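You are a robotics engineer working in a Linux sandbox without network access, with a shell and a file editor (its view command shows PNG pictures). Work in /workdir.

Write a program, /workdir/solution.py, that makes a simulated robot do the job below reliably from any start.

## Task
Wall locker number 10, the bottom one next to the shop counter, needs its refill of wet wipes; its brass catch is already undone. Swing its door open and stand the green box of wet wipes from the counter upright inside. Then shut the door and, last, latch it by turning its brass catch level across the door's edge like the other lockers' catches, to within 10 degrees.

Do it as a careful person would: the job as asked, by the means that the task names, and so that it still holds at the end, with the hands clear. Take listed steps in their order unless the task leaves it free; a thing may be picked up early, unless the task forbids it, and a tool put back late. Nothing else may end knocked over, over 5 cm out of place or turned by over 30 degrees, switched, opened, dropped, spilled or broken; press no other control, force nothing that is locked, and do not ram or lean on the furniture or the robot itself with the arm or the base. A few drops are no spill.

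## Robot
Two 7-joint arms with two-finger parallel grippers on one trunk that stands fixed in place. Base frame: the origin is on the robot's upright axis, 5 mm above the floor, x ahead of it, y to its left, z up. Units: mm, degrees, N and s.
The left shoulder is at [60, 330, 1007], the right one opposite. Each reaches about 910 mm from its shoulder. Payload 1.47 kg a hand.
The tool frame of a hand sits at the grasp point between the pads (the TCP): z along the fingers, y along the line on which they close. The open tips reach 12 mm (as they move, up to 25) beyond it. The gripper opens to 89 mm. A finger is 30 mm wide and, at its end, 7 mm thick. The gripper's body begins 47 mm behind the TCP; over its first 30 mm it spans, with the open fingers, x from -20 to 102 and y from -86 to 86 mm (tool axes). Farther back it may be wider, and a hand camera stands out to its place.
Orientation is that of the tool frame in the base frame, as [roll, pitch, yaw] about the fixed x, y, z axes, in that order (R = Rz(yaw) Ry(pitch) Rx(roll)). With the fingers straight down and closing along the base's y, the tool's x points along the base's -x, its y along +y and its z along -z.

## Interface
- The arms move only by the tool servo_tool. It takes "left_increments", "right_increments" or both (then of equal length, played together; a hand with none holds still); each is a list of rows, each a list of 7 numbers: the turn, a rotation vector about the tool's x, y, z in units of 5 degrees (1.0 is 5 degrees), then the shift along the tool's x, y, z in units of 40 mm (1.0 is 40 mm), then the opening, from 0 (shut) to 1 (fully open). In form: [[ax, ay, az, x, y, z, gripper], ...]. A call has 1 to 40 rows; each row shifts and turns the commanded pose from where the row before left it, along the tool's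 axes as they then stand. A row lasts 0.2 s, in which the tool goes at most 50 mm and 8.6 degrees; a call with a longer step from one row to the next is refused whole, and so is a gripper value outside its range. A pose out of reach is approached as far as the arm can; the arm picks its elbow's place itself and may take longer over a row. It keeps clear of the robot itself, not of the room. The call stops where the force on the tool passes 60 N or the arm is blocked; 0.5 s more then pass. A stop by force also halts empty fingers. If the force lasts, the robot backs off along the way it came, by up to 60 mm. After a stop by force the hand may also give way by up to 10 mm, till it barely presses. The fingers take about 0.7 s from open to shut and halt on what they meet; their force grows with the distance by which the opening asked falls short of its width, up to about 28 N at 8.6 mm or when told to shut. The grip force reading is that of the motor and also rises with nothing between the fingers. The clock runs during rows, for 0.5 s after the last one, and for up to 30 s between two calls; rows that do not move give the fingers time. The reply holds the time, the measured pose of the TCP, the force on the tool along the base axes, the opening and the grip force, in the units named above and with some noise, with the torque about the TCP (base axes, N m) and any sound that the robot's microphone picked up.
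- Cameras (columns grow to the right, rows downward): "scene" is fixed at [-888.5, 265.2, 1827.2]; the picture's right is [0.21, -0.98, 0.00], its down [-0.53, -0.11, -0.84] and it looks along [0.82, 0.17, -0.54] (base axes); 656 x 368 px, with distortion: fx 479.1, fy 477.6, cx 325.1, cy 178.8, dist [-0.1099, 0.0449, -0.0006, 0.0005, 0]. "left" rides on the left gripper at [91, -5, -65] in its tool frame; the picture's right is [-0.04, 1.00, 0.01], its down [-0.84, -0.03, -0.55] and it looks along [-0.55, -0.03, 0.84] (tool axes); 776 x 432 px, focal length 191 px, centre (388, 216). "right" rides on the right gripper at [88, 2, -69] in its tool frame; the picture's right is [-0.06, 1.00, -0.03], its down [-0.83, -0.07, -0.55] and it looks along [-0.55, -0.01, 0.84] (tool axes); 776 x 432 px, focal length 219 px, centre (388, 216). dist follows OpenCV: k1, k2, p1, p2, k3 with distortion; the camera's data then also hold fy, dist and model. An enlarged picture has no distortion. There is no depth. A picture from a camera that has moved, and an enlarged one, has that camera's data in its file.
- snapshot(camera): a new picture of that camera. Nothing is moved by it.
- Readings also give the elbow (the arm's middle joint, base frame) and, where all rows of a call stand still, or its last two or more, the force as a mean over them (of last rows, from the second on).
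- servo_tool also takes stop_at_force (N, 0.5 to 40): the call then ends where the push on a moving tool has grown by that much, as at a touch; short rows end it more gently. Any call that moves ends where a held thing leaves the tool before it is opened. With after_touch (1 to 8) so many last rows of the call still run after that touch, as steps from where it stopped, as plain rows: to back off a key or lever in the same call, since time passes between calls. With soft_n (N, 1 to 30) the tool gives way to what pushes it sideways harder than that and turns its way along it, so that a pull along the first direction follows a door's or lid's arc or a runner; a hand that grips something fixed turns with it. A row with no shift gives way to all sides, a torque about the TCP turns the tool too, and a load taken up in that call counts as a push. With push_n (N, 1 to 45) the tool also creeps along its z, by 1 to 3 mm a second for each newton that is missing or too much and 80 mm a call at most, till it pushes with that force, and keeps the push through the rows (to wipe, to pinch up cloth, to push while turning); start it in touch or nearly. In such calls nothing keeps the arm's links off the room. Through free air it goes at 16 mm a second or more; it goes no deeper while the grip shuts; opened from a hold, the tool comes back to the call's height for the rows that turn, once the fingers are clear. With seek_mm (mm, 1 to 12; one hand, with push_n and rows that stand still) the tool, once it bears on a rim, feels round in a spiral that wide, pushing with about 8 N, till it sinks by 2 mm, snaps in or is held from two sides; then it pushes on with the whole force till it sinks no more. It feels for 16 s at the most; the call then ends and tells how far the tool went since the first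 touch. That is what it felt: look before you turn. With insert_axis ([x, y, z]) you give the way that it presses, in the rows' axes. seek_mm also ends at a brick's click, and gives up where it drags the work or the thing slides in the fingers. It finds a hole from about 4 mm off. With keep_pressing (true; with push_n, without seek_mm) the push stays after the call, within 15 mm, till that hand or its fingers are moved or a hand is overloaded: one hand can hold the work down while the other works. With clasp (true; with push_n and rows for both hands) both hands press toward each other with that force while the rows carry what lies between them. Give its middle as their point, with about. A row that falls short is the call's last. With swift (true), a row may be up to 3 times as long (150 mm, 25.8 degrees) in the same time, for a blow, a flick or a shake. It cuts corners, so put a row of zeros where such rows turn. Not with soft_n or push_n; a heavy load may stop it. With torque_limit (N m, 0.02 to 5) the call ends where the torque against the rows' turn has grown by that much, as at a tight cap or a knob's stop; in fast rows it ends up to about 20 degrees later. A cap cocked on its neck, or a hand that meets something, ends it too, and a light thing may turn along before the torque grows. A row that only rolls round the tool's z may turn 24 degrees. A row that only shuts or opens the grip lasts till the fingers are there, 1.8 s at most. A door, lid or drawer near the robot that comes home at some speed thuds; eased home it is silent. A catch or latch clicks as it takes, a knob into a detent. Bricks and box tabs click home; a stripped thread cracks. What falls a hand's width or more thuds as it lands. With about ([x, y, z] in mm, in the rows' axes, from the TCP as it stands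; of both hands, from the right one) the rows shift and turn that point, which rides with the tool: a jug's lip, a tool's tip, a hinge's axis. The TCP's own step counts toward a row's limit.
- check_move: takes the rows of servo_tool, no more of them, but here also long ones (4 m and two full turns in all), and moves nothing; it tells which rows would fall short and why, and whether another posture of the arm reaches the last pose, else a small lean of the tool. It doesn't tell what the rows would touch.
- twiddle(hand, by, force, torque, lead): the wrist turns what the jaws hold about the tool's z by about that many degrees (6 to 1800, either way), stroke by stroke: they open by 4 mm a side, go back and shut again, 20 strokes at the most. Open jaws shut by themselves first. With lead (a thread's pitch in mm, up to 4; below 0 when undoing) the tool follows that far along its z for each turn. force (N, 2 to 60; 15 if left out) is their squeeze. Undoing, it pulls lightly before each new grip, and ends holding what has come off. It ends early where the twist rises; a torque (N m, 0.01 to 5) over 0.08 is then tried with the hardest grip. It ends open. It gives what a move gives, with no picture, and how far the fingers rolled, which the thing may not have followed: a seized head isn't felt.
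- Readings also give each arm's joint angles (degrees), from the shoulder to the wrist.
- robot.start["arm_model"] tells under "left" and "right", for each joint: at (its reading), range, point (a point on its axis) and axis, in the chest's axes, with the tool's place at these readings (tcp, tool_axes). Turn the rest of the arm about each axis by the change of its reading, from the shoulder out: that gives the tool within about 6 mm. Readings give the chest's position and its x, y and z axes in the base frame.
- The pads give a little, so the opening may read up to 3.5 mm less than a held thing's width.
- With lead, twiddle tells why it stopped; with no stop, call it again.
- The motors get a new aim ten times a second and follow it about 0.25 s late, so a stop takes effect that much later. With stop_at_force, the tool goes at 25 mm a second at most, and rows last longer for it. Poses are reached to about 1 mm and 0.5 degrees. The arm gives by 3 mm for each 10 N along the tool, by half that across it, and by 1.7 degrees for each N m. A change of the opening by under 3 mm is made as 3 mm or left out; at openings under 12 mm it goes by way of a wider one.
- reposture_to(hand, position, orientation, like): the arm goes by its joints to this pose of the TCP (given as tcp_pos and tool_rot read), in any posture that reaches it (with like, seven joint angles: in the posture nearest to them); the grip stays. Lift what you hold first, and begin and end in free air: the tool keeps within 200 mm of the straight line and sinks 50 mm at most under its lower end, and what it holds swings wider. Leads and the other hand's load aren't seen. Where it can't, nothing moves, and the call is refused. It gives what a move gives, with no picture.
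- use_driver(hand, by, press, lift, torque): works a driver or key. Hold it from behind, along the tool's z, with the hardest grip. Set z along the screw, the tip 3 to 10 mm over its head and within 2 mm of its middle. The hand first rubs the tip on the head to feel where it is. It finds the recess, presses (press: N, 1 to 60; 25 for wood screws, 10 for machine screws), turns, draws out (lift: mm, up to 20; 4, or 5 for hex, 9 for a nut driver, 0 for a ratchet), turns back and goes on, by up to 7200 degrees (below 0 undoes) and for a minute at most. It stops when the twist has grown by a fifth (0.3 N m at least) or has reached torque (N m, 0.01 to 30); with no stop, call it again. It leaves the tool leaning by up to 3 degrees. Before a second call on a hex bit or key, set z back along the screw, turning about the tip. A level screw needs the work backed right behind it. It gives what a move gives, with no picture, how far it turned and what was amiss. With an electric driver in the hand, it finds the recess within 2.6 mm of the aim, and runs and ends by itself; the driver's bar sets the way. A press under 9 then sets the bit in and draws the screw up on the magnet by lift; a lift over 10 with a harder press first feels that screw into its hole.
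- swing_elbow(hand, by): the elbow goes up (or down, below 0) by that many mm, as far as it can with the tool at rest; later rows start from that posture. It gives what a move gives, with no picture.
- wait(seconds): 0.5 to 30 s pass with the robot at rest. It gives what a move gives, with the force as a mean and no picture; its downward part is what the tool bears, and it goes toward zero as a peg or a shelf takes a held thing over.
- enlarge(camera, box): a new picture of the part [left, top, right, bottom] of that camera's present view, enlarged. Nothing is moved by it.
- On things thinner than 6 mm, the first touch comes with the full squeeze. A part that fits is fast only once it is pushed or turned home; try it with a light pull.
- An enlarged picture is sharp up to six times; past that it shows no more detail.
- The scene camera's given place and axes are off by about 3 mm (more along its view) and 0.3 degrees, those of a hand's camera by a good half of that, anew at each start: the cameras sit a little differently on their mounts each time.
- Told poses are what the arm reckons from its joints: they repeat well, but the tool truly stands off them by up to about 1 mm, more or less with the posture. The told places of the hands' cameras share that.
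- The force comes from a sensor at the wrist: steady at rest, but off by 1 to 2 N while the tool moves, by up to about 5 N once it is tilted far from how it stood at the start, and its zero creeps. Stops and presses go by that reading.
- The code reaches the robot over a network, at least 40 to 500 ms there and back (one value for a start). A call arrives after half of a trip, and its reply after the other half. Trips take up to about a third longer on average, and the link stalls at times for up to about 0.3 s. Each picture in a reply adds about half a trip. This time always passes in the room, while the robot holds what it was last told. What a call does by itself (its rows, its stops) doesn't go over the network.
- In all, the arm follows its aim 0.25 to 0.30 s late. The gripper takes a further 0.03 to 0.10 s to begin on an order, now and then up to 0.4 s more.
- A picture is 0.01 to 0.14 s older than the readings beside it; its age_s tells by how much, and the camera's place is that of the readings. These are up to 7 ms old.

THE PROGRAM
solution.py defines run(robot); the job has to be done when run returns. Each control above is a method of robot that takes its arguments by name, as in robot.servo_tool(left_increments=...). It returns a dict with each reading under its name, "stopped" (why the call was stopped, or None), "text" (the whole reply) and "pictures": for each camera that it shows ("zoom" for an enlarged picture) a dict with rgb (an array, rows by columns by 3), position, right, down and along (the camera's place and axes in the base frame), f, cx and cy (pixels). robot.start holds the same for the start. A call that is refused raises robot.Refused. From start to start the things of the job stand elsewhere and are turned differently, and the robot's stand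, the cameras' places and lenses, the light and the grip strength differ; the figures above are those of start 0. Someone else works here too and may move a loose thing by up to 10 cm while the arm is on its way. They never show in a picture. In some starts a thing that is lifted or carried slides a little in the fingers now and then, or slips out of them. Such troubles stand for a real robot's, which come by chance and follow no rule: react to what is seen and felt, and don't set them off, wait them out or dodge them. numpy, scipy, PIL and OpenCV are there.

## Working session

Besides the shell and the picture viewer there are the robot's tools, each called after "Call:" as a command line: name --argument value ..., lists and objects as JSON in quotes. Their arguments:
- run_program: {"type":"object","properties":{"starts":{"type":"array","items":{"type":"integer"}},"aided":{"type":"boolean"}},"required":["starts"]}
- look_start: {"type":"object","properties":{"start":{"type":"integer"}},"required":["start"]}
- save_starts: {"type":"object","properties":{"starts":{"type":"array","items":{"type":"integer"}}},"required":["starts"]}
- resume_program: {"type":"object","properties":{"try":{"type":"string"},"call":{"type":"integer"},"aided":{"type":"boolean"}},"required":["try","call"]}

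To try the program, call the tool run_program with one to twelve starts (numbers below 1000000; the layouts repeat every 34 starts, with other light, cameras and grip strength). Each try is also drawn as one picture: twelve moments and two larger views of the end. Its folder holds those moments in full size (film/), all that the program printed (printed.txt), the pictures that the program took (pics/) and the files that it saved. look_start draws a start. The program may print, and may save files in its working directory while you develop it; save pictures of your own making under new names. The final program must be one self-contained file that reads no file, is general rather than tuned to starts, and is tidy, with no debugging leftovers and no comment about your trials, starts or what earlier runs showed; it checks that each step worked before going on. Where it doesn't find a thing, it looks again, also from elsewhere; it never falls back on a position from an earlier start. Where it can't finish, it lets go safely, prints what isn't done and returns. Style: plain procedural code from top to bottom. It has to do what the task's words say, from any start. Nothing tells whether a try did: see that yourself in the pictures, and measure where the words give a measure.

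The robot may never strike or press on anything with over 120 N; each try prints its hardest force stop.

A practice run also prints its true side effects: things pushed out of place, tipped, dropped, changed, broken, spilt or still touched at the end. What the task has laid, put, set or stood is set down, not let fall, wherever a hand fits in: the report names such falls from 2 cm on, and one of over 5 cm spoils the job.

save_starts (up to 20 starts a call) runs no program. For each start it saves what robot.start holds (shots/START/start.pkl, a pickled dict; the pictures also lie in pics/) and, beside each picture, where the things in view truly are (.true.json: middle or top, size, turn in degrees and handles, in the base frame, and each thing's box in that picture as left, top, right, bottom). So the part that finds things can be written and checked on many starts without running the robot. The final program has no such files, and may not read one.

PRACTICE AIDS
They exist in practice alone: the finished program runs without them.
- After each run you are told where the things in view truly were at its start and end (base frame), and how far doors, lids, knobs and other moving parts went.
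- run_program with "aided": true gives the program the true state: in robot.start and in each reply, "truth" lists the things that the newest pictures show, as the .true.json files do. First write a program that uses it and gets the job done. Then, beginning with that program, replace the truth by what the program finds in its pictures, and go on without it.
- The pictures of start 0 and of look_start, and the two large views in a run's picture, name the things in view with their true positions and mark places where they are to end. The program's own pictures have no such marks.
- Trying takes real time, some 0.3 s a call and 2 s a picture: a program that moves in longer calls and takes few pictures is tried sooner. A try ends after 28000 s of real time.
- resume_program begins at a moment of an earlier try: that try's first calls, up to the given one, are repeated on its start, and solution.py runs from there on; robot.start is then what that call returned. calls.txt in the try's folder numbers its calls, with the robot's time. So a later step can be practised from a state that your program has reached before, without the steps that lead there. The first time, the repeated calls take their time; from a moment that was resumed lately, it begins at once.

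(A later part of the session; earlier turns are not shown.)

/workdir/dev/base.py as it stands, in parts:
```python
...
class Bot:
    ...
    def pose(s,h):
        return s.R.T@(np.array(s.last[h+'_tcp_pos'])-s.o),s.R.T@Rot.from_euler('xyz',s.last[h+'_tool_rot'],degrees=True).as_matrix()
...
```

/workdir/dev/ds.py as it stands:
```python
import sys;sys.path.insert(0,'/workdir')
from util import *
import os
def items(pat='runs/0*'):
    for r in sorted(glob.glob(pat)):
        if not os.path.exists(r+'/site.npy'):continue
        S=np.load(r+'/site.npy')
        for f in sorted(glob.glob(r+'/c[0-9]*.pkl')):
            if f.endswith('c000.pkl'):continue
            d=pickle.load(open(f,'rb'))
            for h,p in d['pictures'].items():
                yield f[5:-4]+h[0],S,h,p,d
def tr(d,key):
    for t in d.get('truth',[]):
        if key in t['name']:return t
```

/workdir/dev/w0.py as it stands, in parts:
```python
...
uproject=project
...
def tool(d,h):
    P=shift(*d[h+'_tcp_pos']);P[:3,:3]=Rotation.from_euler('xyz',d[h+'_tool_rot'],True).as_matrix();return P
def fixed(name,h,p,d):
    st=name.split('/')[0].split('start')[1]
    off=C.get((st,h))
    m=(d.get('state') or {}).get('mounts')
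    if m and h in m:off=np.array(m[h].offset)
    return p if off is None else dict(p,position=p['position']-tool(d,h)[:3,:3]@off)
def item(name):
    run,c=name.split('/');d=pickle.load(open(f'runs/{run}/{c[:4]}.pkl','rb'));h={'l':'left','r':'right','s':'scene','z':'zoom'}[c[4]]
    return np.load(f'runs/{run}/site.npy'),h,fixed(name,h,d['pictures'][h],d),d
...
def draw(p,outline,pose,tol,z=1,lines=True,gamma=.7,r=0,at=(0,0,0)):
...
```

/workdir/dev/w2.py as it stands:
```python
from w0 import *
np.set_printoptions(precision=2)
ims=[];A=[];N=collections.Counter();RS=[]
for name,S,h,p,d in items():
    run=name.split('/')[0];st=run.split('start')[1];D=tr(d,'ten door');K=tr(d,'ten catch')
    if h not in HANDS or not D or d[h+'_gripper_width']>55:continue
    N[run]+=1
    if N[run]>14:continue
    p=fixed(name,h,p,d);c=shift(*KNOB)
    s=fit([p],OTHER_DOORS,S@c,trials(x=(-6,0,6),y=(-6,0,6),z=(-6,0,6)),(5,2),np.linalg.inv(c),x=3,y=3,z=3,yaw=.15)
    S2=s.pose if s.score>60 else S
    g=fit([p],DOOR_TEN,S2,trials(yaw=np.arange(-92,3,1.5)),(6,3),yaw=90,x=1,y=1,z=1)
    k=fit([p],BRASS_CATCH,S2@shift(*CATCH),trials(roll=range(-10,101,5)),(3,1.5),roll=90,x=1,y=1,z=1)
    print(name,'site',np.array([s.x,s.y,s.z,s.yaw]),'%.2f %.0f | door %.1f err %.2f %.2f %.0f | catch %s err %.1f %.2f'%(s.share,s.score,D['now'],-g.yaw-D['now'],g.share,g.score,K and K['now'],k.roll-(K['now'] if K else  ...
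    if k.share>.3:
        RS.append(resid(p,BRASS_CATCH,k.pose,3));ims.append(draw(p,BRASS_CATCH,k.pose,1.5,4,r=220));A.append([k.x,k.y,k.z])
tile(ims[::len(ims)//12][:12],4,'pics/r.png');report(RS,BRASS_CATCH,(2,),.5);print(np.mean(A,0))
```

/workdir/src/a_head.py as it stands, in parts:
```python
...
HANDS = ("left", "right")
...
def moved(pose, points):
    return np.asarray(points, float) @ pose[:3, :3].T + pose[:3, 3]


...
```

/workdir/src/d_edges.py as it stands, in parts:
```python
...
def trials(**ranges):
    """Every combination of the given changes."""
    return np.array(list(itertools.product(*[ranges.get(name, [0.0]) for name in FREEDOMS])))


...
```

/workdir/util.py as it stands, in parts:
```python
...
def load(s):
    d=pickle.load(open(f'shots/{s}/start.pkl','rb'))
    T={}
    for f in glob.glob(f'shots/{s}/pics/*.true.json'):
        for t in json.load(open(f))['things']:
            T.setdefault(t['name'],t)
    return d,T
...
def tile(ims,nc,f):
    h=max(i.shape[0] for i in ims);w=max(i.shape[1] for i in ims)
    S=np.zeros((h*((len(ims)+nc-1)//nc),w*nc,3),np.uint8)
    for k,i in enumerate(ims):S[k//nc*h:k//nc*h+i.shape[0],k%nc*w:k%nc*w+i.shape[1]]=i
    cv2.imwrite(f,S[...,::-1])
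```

View /workdir/pics/r.png

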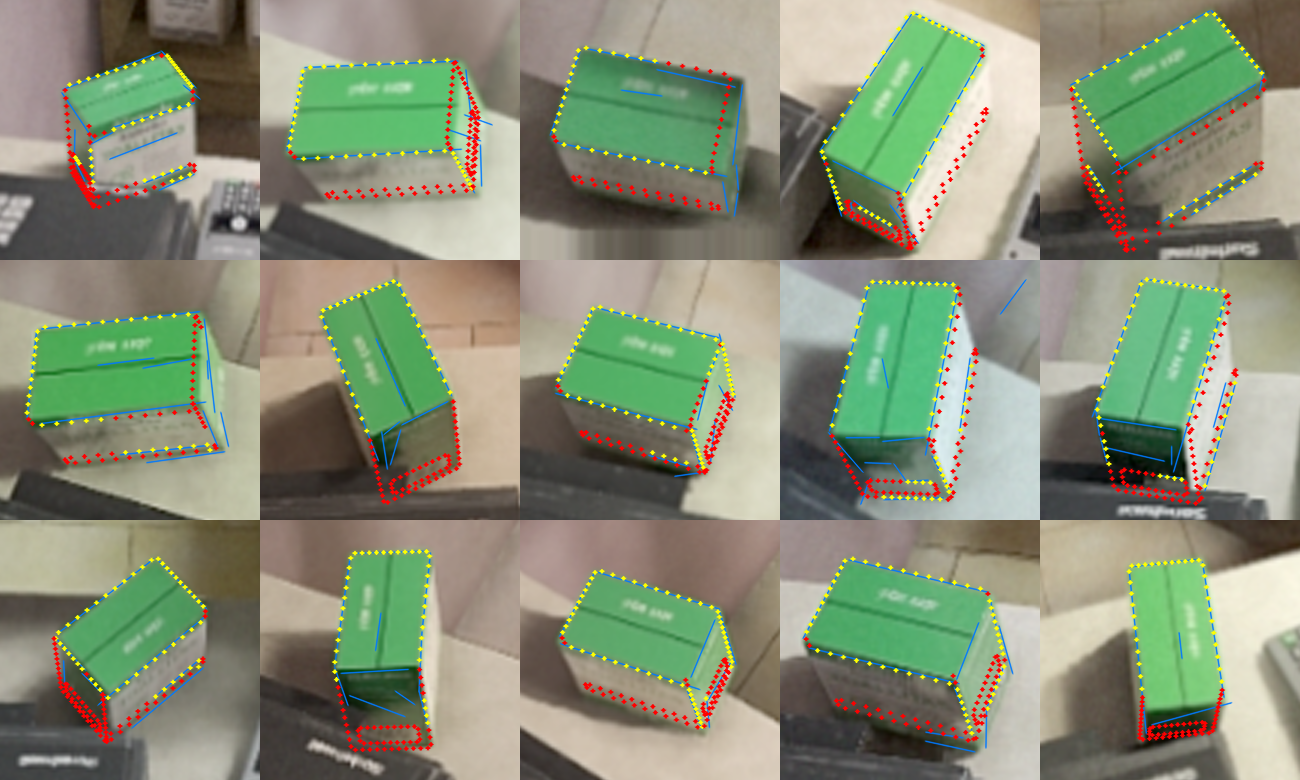

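```bash
cd /workdir && export OMP_NUM_THREADS=1 OPENBLAS_NUM_THREADS=1 && cat > dev/x2.py <<'E'
from w0 import *
ims=[];A=[]
for name,S,h,p,d in items():
    B=tr(d,'wipes');st=d.get('state') or {}
    if h not in HANDS or not B or not st.get('holder') or st.get('box') is None:continue
    g=st['holder'];T=tool(d,g)
    if np.linalg.norm(np.array(B['centre'])-d[h+'_tcp_pos'])>260:continue
    p=fixed(name,h,p,d);t0=time.time()
    f=fit([p],WIPES_BOX,T,trials(x=(-20,-10,0,10,20),z=(-20,-10,0,10,20),pitch=range(-96,97,6)),(10,2),st['box']@np.diag([*B['size'],1]),x=15,z=15,pitch=30,y=1,roll=1,yaw=1)
    R=f.pose[:3,:3]/np.linalg.norm(f.pose[:3,:3],axis=0);tilt=np.degrees(np.arccos(min(1,R[2,2])))
    e=T[:3,:3].T@(f.pose[:3,3]-B['centre']);e0=T[:3,:3].T@((T@st['box'])[:3,3]-B['centre'])
    print(name,g[0],'chg',np.array([f.x,f.y,f.z,f.roll,f.pitch,f.yaw]),'err',e,'belief',e0,'tilt %.1f/%s sh %.2f sc %.0f t%.1f'%(tilt,B['tilt'],f.share,f.score,time.time()-t0),(name.split('/')[0].split('start')[1],h) in C)
    ims.append((f.share,draw(p,WIPES_BOX,f.pose,2,.6)))
ims.sort(key=lambda x:x[0]);tile([i[1] for i in ims[:6]+ims[6::max(1,len(ims)//6)][:6]],3,'pics/r.png')
E
python dev/x2.py | tail -42
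```

```text
015_start0/c073r l chg [-13.5   0.5   6.2   0.5  10.9   0.4] err [-0.6 -0.4 -0.5] belief [-0.4 -0.6 -0.7] tilt 41.0/52 sh 0.48 sc 48 t0.2 True
015_start0/c090r l chg [-14.8   0.4   9.5   0.1   8.5   0.1] err [-3.4  0.8  5. ] belief [0.8 0.3 0.1] tilt 43.7/52 sh 0.49 sc 42 t0.2 True
015_start0/c104r l chg [-10.3   0.8  12.6  -0.3   7.1  -0.1] err [-2.   1.2  9. ] belief [-0.5  0.  -0.1] tilt 44.9/52 sh 0.51 sc 44 t0.2 True
015_start5/c054r r chg [-6.1 -0.4  0.9 -0.3  0.9  0.2] err [-1.  -0.6  0.5] belief [ 4.7 -0.2 -0.8] tilt 0.9/0 sh 0.43 sc 52 t0.2 True
015_start8/c036l r chg [-5.1  0.4  5.4  0.1  0.  -0.2] err [-0.5  0.1  0.3] belief [ 4.6 -0.1 -5.1] tilt 0.1/1 sh 0.75 sc 91 t0.2 True
015_start8/c038l r chg [-1.8  0.2  0.2  0.1  2.3 -0.2] err [0.4 0.1 0.5] belief [ 0.  0. -0.] tilt 2.2/1 sh 0.75 sc 74 t0.2 True
015_start8/c084r l chg [-15.1  -0.1  -4.1   0.1   5.1   0.1] err [-11.1  -0.4  -6.1] belief [ 0.3 -0.3 -2. ] tilt 5.0/1 sh 0.64 sc 70 t0.2 True
015_start8/c086r l chg [ 5.2  0.4 -4.5  0.1 -3.9  0.9] err [ 2.2  0.2 -5. ] belief [-0.  -0.1 -0.1] tilt 4.1/1 sh 0.63 sc 81 t0.2 True
015_start8/c106r r chg [-2.8  0.6  4.2 -0.   0.7 -0.1] err [-1.8 -0.1  5.4] belief [ 0.5 -0.7  1.3] tilt 0.7/1 sh 0.68 sc 110 t0.2 True
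018_start0/c027l l chg [-3.6  1.1  4.6 -0.2  4.2  0. ] err [-0.8  1.8  5.2] belief [-0.4  0.6 -1.6] tilt 3.9/2 sh 0.59 sc 64 t0.2 True
018_start0/c040r l chg [11.3 -0.1 18.8  0.4  0.1  0.1] err [11.3 -0.7 17.9] belief [-0.1 -0.2 -1. ] tilt 0.4/2 sh 0.60 sc 67 t0.2 True
018_start0/c042r l chg [ 3.2  0.2  6.9 -0.5 -0.   0.2] err [3.2 0.4 6.9] belief [ 0.  -0.1 -0. ] tilt 0.7/2 sh 0.60 sc 76 t0.2 True
018_start0/c086r r chg [ -8.2  -0.5 -15.   -0.3  -8.   -0.1] err [ -9.8  -0.3 -14.8] belief [4.  0.  2.2] tilt 78.2/78 sh 0.66 sc 69 t0.2 True
018_start0/c101l r chg [ 16.   -1.2  28.    0.4 -65.1  -1. ] err [-10.2  -0.9  -8.6] belief [-0.  -0.2 -0.2] tilt 64.9/156 sh 0.63 sc 47 t0.2 True
018_start0/c103r r chg [-40.6  -0.9   3.8  -1.3  47.3  -2. ] err [-7.   0.   2.7] belief [-0.  -0.   0.1] tilt 156.6/156 sh 0.58 sc 73 t0.3 True
018_start0/c116l r chg [-24.7   1.3  -3.   -1.4  46.3  -1.1] err [ 7.5  1.3 -4. ] belief [-0.6 -1.  -0.2] tilt 46.0/48 sh 0.62 sc 74 t0.2 True
018_start0/c118r r chg [-9.4 -1.9 -0.1 -0.4  5.9 -1.2] err [-5.1 -1.3  1.2] belief [ 0.1  0.1 -0. ] tilt 42.1/48 sh 0.41 sc 45 t0.2 True
018_start0/c134l r chg [ 4.7  0.4 -7.3 -0.5  6.5 -0.6] err [ 9.9  1.8 -6.1] belief [ 0.7  0.9 -0.3] tilt 6.5/95 sh 0.48 sc 44 t0.2 True
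018_start0/c136r r chg [-10.1   0.4   3.    0.4  10.4   0.8] err [-2.6 -0.1  5.2] belief [ 0.1 -0.1 -0. ] tilt 84.6/95 sh 0.37 sc 40 t0.2 True
018_start0/c153l r chg [ -3.8  -0.1 -15.1   0.5  10.1   0.9] err [  3.7  -0.7 -12.1] belief [ 0.4 -0.1  0.9] tilt 10.2/169 sh 0.50 sc 46 t0.2 True
018_start0/c155r r chg [-21.3   0.7  -0.5   0.7  21.    0.8] err [-6.5  0.2  2.6] belief [-0.   0.1 -0. ] tilt 170.0/169 sh 0.57 sc 70 t0.2 True
018_start0/c169l r chg [-14.4   0.2 -12.4   0.4  22.7   1.1] err [ 0.6 -0.1 -9.5] belief [-1.1  0.2 -0.2] tilt 22.9/22 sh 0.68 sc 82 t0.2 True
018_start0/c171l r chg [-24.3   0.1  -0.2   0.8  42.8  -0.3] err [ 6.  -0.7 -0.5] belief [ 0.  -0.2 -0.2] tilt 20.8/22 sh 0.68 sc 93 t0.2 True
018_start10/c022r r chg [-1.1  1.5  3.8 -0.2  0.7 -0.3] err [-0.4  2.7  3.2] belief [ 0.3  0.9 -0.9] tilt 0.8/0 sh 0.63 sc 81 t0.2 False
018_start10/c031l r chg [ 1.5  0.3  2.7 -0.2 -1.1  0.3] err [0.7 0.5 2.1] belief [-0.1  0.2 -0.1] tilt 1.1/0 sh 0.63 sc 73 t0.2 True
018_start10/c033l r chg [-0.5 -0.2  1.2 -0.3 -0.1 -0.4] err [-0.4  0.4  1.1] belief [ 0.1  0.2 -0. ] tilt 0.3/0 sh 0.74 sc 106 t0.2 True
018_start10/c059l l chg [-1.4  0.2  0.1  0.3 -0.1 -0.1] err [-1.9  0.6 -0.4] belief [-0.5  0.5 -0.5] tilt 0.2/0 sh 0.74 sc 110 t0.3 True
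018_start10/c074r l chg [-3.   0.2 -2.5 -0.3  1.9  0.4] err [-2.4 -0.4 -2.7] belief [-0.3 -0.8  0. ] tilt 1.9/0 sh 0.73 sc 76 t0.2 False
018_start10/c076r l chg [-0.2  0.2 -2.5 -0.3 -0.8  0.3] err [-0.5  0.3 -2.4] belief [0. 0. 0.] tilt 0.8/0 sh 0.79 sc 100 t0.2 False
018_start10/c097r r chg [ 0.3  1.5  3.5  0.   0.9 -0.3] err [1.3 0.5 3.5] belief [ 0.4 -0.9  0.1] tilt 1.2/0 sh 0.69 sc 102 t0.2 False
018_start12/c064l l chg [ 3.1  0.5  5.5  1.7 -3.5 -1.2] err [-1.3  1.1  0.2] belief [-1.4  1.7 -4.4] tilt 3.3/3 sh 0.86 sc 88 t0.2 True
018_start12/c081r l chg [ 1.8  0.3 -0.7 -0.3 -0.5  0.8] err [ 0.6  0.3 -0.7] belief [-0.9 -0.1  0.1] tilt 0.6/0 sh 0.84 sc 103 t0.2 True
018_start12/c083r l chg [ 1.5  0.2 -0.7 -0.3 -0.8  0.7] err [ 1.   0.4 -0.8] belief [0.1 0.1 0. ] tilt 0.7/0 sh 0.87 sc 129 t0.2 True
018_start12/c130r r chg [-0.4  0.4  1.5  1.3  1.   0.1] err [ 1.  -0.4  0.3] belief [ 0.8 -0.  -1. ] tilt 1.0/1 sh 0.72 sc 123 t0.2 True
018_start6/c026r r chg [ 0.2  0.3  1.4 -0.2  0.9 -0.1] err [ 0.9 -0.8  1.1] belief [ 0.3 -1.2 -0.2] tilt 0.9/0 sh 0.72 sc 98 t0.2 True
018_start6/c037l r chg [ 6.7 -0.3  9.1  0.6 -2.3  0.6] err [2.1 0.2 4.8] belief [-3.5  0.8 -4.5] tilt 2.3/1 sh 0.60 sc 70 t0.2 True
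018_start6/c039l r chg [ 1.5 -0.1  2.8  0.5 -1.4 -0.4] err [ 1.4 -0.7  2.9] belief [ 0.7 -0.3 -0.1] tilt 1.4/1 sh 0.64 sc 90 t0.2 True
018_start6/c077l l chg [-3.5 -0.5  1.6  0.2 -0.9  0.7] err [-3.3 -0.2  1.2] belief [ 0.6  0.3 -0.6] tilt 80.9/80 sh 0.55 sc 86 t0.2 True
018_start6/c098r l chg [-16.6  -0.   -8.8  -0.5   4.9  -1.6] err [-13.9  -0.2  -9.7] belief [ 0.2 -0.3 -0.4] tilt 5.3/2 sh 0.67 sc 69 t0.2 True
018_start6/c100r l chg [-11.   -0.1  -5.8  -0.5   3.3  -2. ] err [-9.1 -0.5 -5.4] belief [ 0.2 -0.5  0.9] tilt 4.0/2 sh 0.68 sc 84 t0.2 True
018_start6/c128r r chg [-1.5  0.2 11.   0.2  1.2  0.6] err [ 2.4 -1.7  6.2] belief [ 3.1 -1.7 -4.8] tilt 1.0/1 sh 0.65 sc 93 t0.2 True
018_start9/c070r r chg [-2.6 -0.2 -0.6  2.9  0.2  0.3] err [-1.3 -0.4  0.1] belief [1.3 1.3 0.7] tilt 0.6/0 sh 0.53 sc 73 t0.2 True
```

View /workdir/pics/r.png

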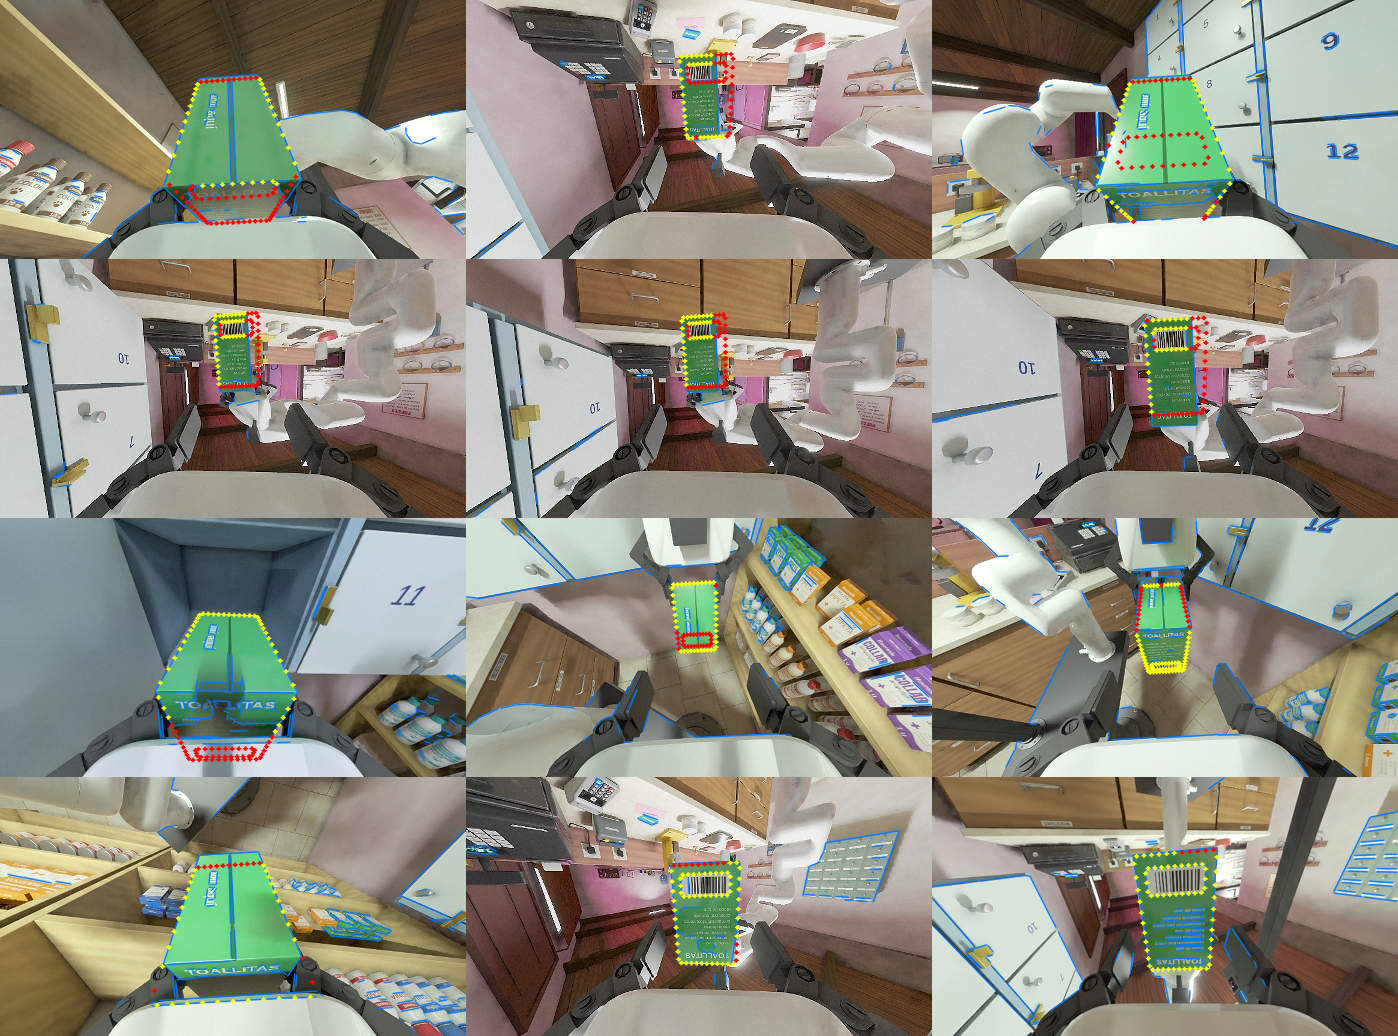

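```bash
cd /workdir && export OMP_NUM_THREADS=1 OPENBLAS_NUM_THREADS=1 && cat > dev/x3.py <<'E'
from w0 import *
ss=sorted(int(s) for s in os.listdir('shots'));ims=[]
for s in ss[:40:2]:
    d,T=load(s)
    for h in HANDS:
        p=d['pictures'][h];t=tool(d,h);im=p['rgb'].copy()
        for x,c in ((45,(255,0,0)),(50,(0,255,0))):
            u=uproject(p,moved(t,[(x,-30,-47),(x,30,-47)])).astype(int);cv2.line(im,tuple(u[0]),tuple(u[1]),c,1)
        ims.append(im[300:,238:538])
tile(ims,5,'pics/r.png')
E
python dev/x3.py
```

```text
(no output)
```

View /workdir/pics/r.png

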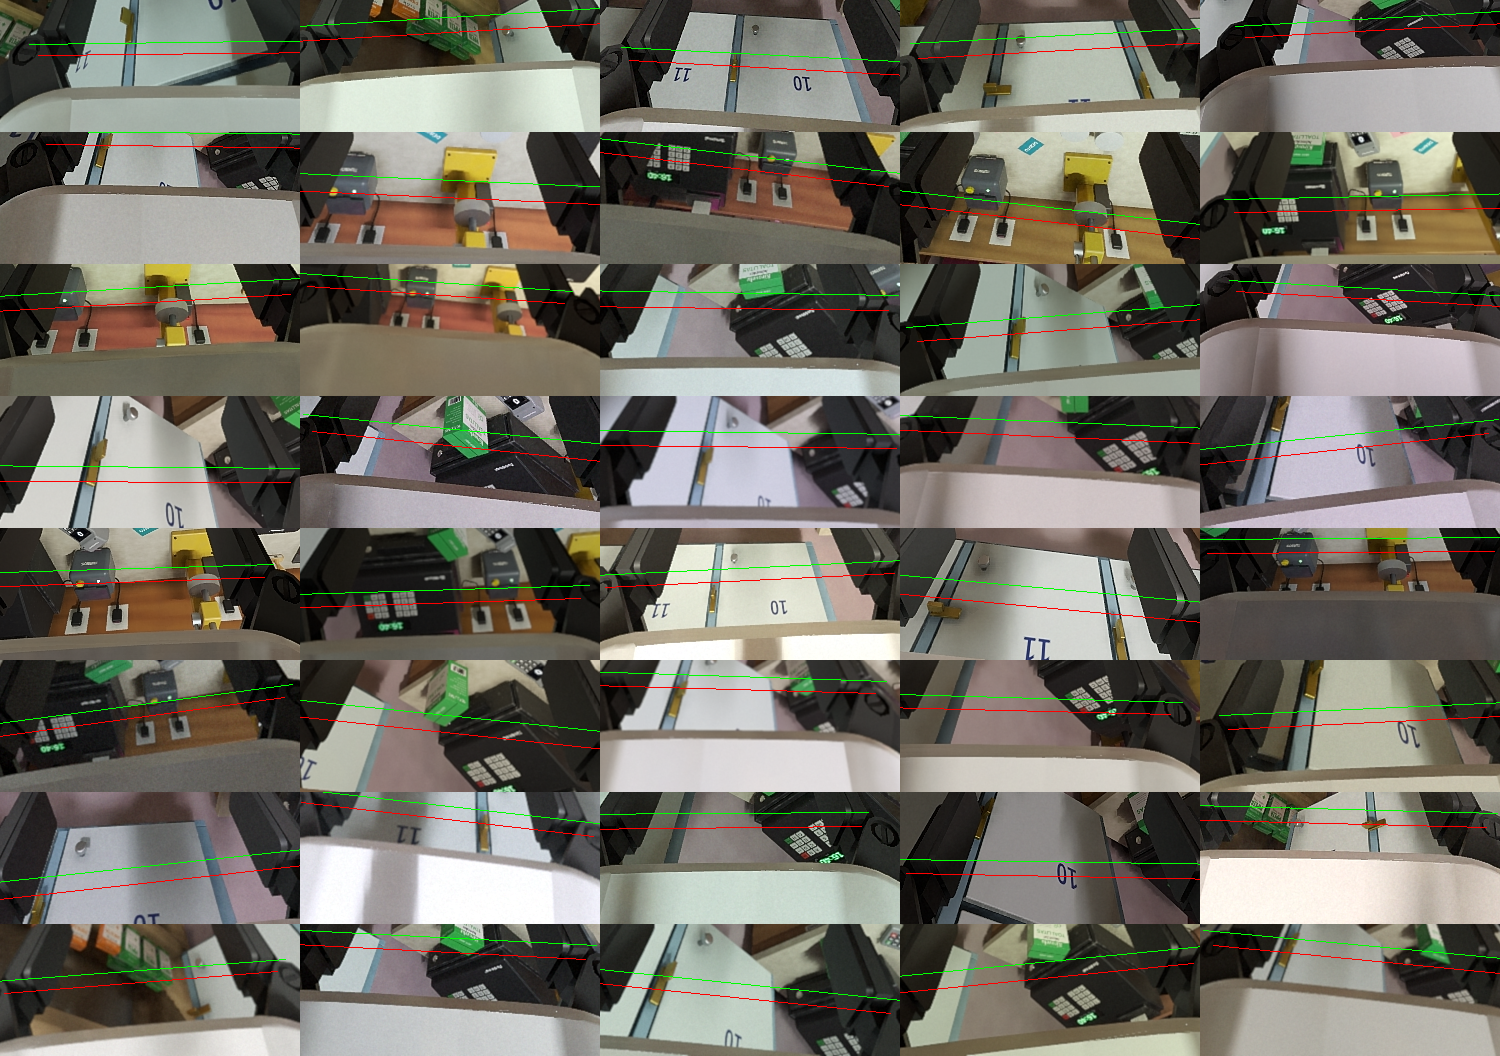

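```bash
cd /workdir && export OMP_NUM_THREADS=1 OPENBLAS_NUM_THREADS=1 && cat > dev/x4.py <<'E'
from w0 import *
A=[];N=collections.Counter()
for name,S,h,p,d in items():
    run=name.split('/')[0];st=run.split('start')[1]
    if h not in HANDS or d[h+'_gripper_width']<88:continue
    N[run,h]+=1
    if N[run,h]>5:continue
    s=(-3,0,3);f=fit([p],FINGERS,tool(d,h),trials(x=s,y=s,z=s),(3,2.5),x=1.5,y=1.5,z=1.5)
    A.append((st,h,f.share,np.array([f.x,f.y,f.z])))
best={}
for st,h,s,o in A:
    if s>best.get((st,h),(0,))[0]:best[st,h]=(s,o)
print(np.sort([100*b[0] for b in best.values()]))
E=np.array([(s,np.abs(o-best[st,h][1]).max(),np.abs(best[st,h][1]).max()) for st,h,s,o in A if best[st,h][0]>.66 and s<best[st,h][0]])
for a,b in ((0,.3),(.3,.4),(.4,.5),(.5,.55),(.55,.6),(.6,.65),(.65,.7),(.7,1)):
    k=(E[:,0]>a)&(E[:,0]<=b)
    if k.any():print(a,b,k.sum(),np.percentile(E[k,1],[50,90,100]),'uncorrected',np.percentile(E[k,2],[50,90]))
E
python dev/x4.py & python dev/w2.py > /tmp/w2.txt; wait; grep -v "door 0.0" /tmp/w2.txt | grep door | awk '{print}' | sed -E 's/\[[^]]*\]$//' | tail -40; tail -16 /tmp/w2.txt
```

```text
[29.9 37.2 47.1 51.8 52.7 53.  53.2 57.6 68.7 70.9 74.9 78.9 80.1 80.4 80.7 81.9 82.9 84.  85.3]
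0.3 0.4 2 [2.8 4.  4.3] uncorrected [1.4 1.4]
0.4 0.5 14 [0.8 4.9 5.3] uncorrected [2.1 2.5]
0.5 0.55 7 [0.5 4.3 4.4] uncorrected [2.1 2.3]
0.55 0.6 6 [0.6 3.1 4.1] uncorrected [2.3 2.5]
0.6 0.65 18 [0.6 1.4 4.5] uncorrected [2.2 3.9]
0.65 0.7 7 [0.9 1.3 1.5] uncorrected [1.9 2.9]
0.7 1 16 [0.6 1.  1.3] uncorrected [1.9 2.2]
006_start4/c030l site [-0.36  0.23  0.8   0.01] 0.08 -69 | door 86.0 err -0.08 0.48 46 | catch 90.0 err -90.0 0.00 
011_start3/c050l site [0. 0. 0. 0.] 0.00 -113 | door 83.3 err 2.05 0.50 73 | catch 90.0 err -90.0 0.00 
011_start3/c097l site [0. 0. 0. 0.] 0.00 -113 | door 83.3 err 2.09 0.49 69 | catch 90.0 err -90.0 0.00 
015_start5/c040l site [1.22 0.61 2.61 0.09] 0.22 12 | door 85.2 err 0.19 0.39 33 | catch 90.0 err -90.0 0.00 
015_start5/c072l site [1.34 1.04 2.15 0.11] 0.22 13 | door 85.2 err 0.16 0.44 39 | catch 90.0 err -90.0 0.00 
015_start8/c068r site [ 0.45 -0.97  0.6   0.02] 0.26 43 | door 84.7 err 0.05 0.50 65 | catch 90.0 err -90.0 0.00 
015_start8/c119r site [ 0.02 -0.84  1.04  0.04] 0.27 46 | door 84.7 err 0.01 0.59 82 | catch 90.0 err -90.0 0.00 
018_start0/c085l site [-1.38 -0.72  0.12 -0.  ] 0.01 -65 | door 84.0 err -0.12 0.44 39 | catch 90.0 err -90.0 0.00 
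018_start10/c058r site [-0.18 -0.06  0.02 -0.  ] 0.00 -70 | door 84.0 err -0.11 0.51 49 | catch 90.0 err -90.0 0.00 
018_start10/c115r site [ 1.27 -0.   -2.4  -0.01] 0.01 -67 | door 84.0 err -0.06 0.51 50 | catch 90.0 err -90.0 0.00 
018_start10/c123r site [ 2.22  3.37 -2.46  0.04] 0.65 72 | door -0.0 err 0.02 0.85 101 | catch 90.0 err 1.1 0.13 
018_start10/c142r site [-1.   -2.65 -3.48 -0.05] 0.65 151 | door -0.0 err 0.21 0.74 110 | catch 90.0 err 2.1 0.27 
018_start10/c150r site [-0.08 -2.32 -1.62 -0.19] 0.54 148 | door -0.0 err 0.13 0.85 90 | catch 79.4 err 2.6 0.32 
018_start10/c162r site [ 0.91  3.3  -1.18  0.3 ] 0.54 263 | door -0.0 err 0.20 0.91 146 | catch 79.4 err 0.2 0.25 
018_start10/c175r site [ 1.97  1.23 -4.6  -0.15] 0.69 196 | door -0.0 err -0.02 0.64 79 | catch 3.5 err 0.9 0.41 
018_start12/c120l site [ 1.14 -2.42 -0.54  0.04] 0.21 7 | door 85.2 err -0.30 0.37 30 | catch 90.0 err -90.0 0.00 
018_start12/c145l site [ 1.73 -2.14 -0.34  0.06] 0.22 14 | door 85.2 err -0.20 0.47 44 | catch 90.0 err -90.0 0.00 
018_start6/c076r site [-1.38 -1.49 -0.06  0.19] 0.44 169 | door 84.4 err -0.91 0.27 15 | catch 90.0 err -90.0 0.00 
018_start6/c144r site [-0.12 -0.54  0.13  0.05] 0.21 8 | door 84.4 err 0.04 0.33 22 | catch 90.0 err -90.0 0.00 
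018_start9/c056l site [-1.37 -1.35  0.44  0.04] 0.20 4 | door 85.4 err -0.01 0.35 25 | catch 90.0 err -90.0 0.00 
018_start9/c088l site [-1.01 -1.54  0.23  0.04] 0.21 10 | door 85.4 err -0.04 0.49 45 | catch 90.0 err -90.0 0.00 
[-1.  0.  0.] -24.5 [0. 0. 1.] 2.3 198 238 [-0.67 -0.12  0.44]
[-1.  0.  0.] -24.5 [0. 1. 0.] 10.0 2 40 [0.92 0.95 0.98]
[-1.  0.  0.] -4.5 [ 0. -1.  0.] -10.0 6 100 [-2.26 -1.86 -1.62]
[-1.  0.  0.] -4.5 [0. 0. 1.] 6.5 586 683 [-0.43 -0.09  0.2 ]
[-1.  0.  0.] -4.5 [0. 1. 0.] 37.0 58 90 [-0.26  0.19  0.51]
[ 0. -1.  0.] -10.0 [0. 0. 1.] 2.3 5 44 [0.54 0.65 0.76]
[ 0. -1.  0.] -10.0 [0. 0. 1.] 6.5 1 16 [0.42 0.42 0.42]
[ 0. -1.  0.] -10.0 [1. 0. 0.] -8.0 13 22 [1.19 1.84 2.08]
[0. 0. 1.] 2.3 [ 0. -1.  0.] -10.0 35 36 [-0.29  1.82  2.  ]
[0. 0. 1.] 2.3 [0. 1. 0.] 10.0 40 99 [0.31 1.1  1.88]
[0. 0. 1.] 2.3 [1. 0. 0.] -8.0 3 112 [-0.91 -0.57 -0.24]
[0. 0. 1.] 6.5 [1. 0. 0.] -0.5 166 175 [-1.62 -0.6  -0.26]
[0. 1. 0.] 10.0 [0. 0. 1.] 2.3 19 126 [0.27 0.58 2.11]
[0. 1. 0.] 37.0 [0. 0. 1.] 6.5 19 54 [-0.09  0.1   0.35]
[0. 1. 0.] 37.0 [1. 0. 0.] -0.5 10 10 [-0.64 -0.25  0.14]
[-0.06 -0.17 -0.14]
```

```bash
cd /workdir && export OMP_NUM_THREADS=1 OPENBLAS_NUM_THREADS=1 && cat > dev/x5.py <<'E'
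from w0 import *
ims=[]
for n in ('011_start3/c050l','018_start6/c076r','018_start6/c144r','018_start9/c056l'):
    S,h,p,d=item(n)
    g=fit([p],DOOR_TEN,S,trials(yaw=np.arange(-92,3,1.5)),(6,3),yaw=90,x=1,y=1,z=1);print(g.yaw,g.x,g.y,g.z,g.share)
    ims.append(draw(p,DOOR_TEN,g.pose,3,.9))
tile(ims,2,'pics/r.png')
E
python dev/x5.py
```

```text
-85.35033612069569 0.956982621424794 0.7385126734501348 1.9571677035820663 0.5046256076181704
-82.45415692554768 -0.015851492175987636 0.09180453168252803 -0.12708808313247505 0.21813800428222638
-84.43638875328223 0.37743485063357035 0.14869572916081483 -0.5292798885400144 0.3262274935534169
-85.38519215554652 -0.7894326411864581 -0.19908893945879183 -0.047568468590100804 0.35107642078601814
```

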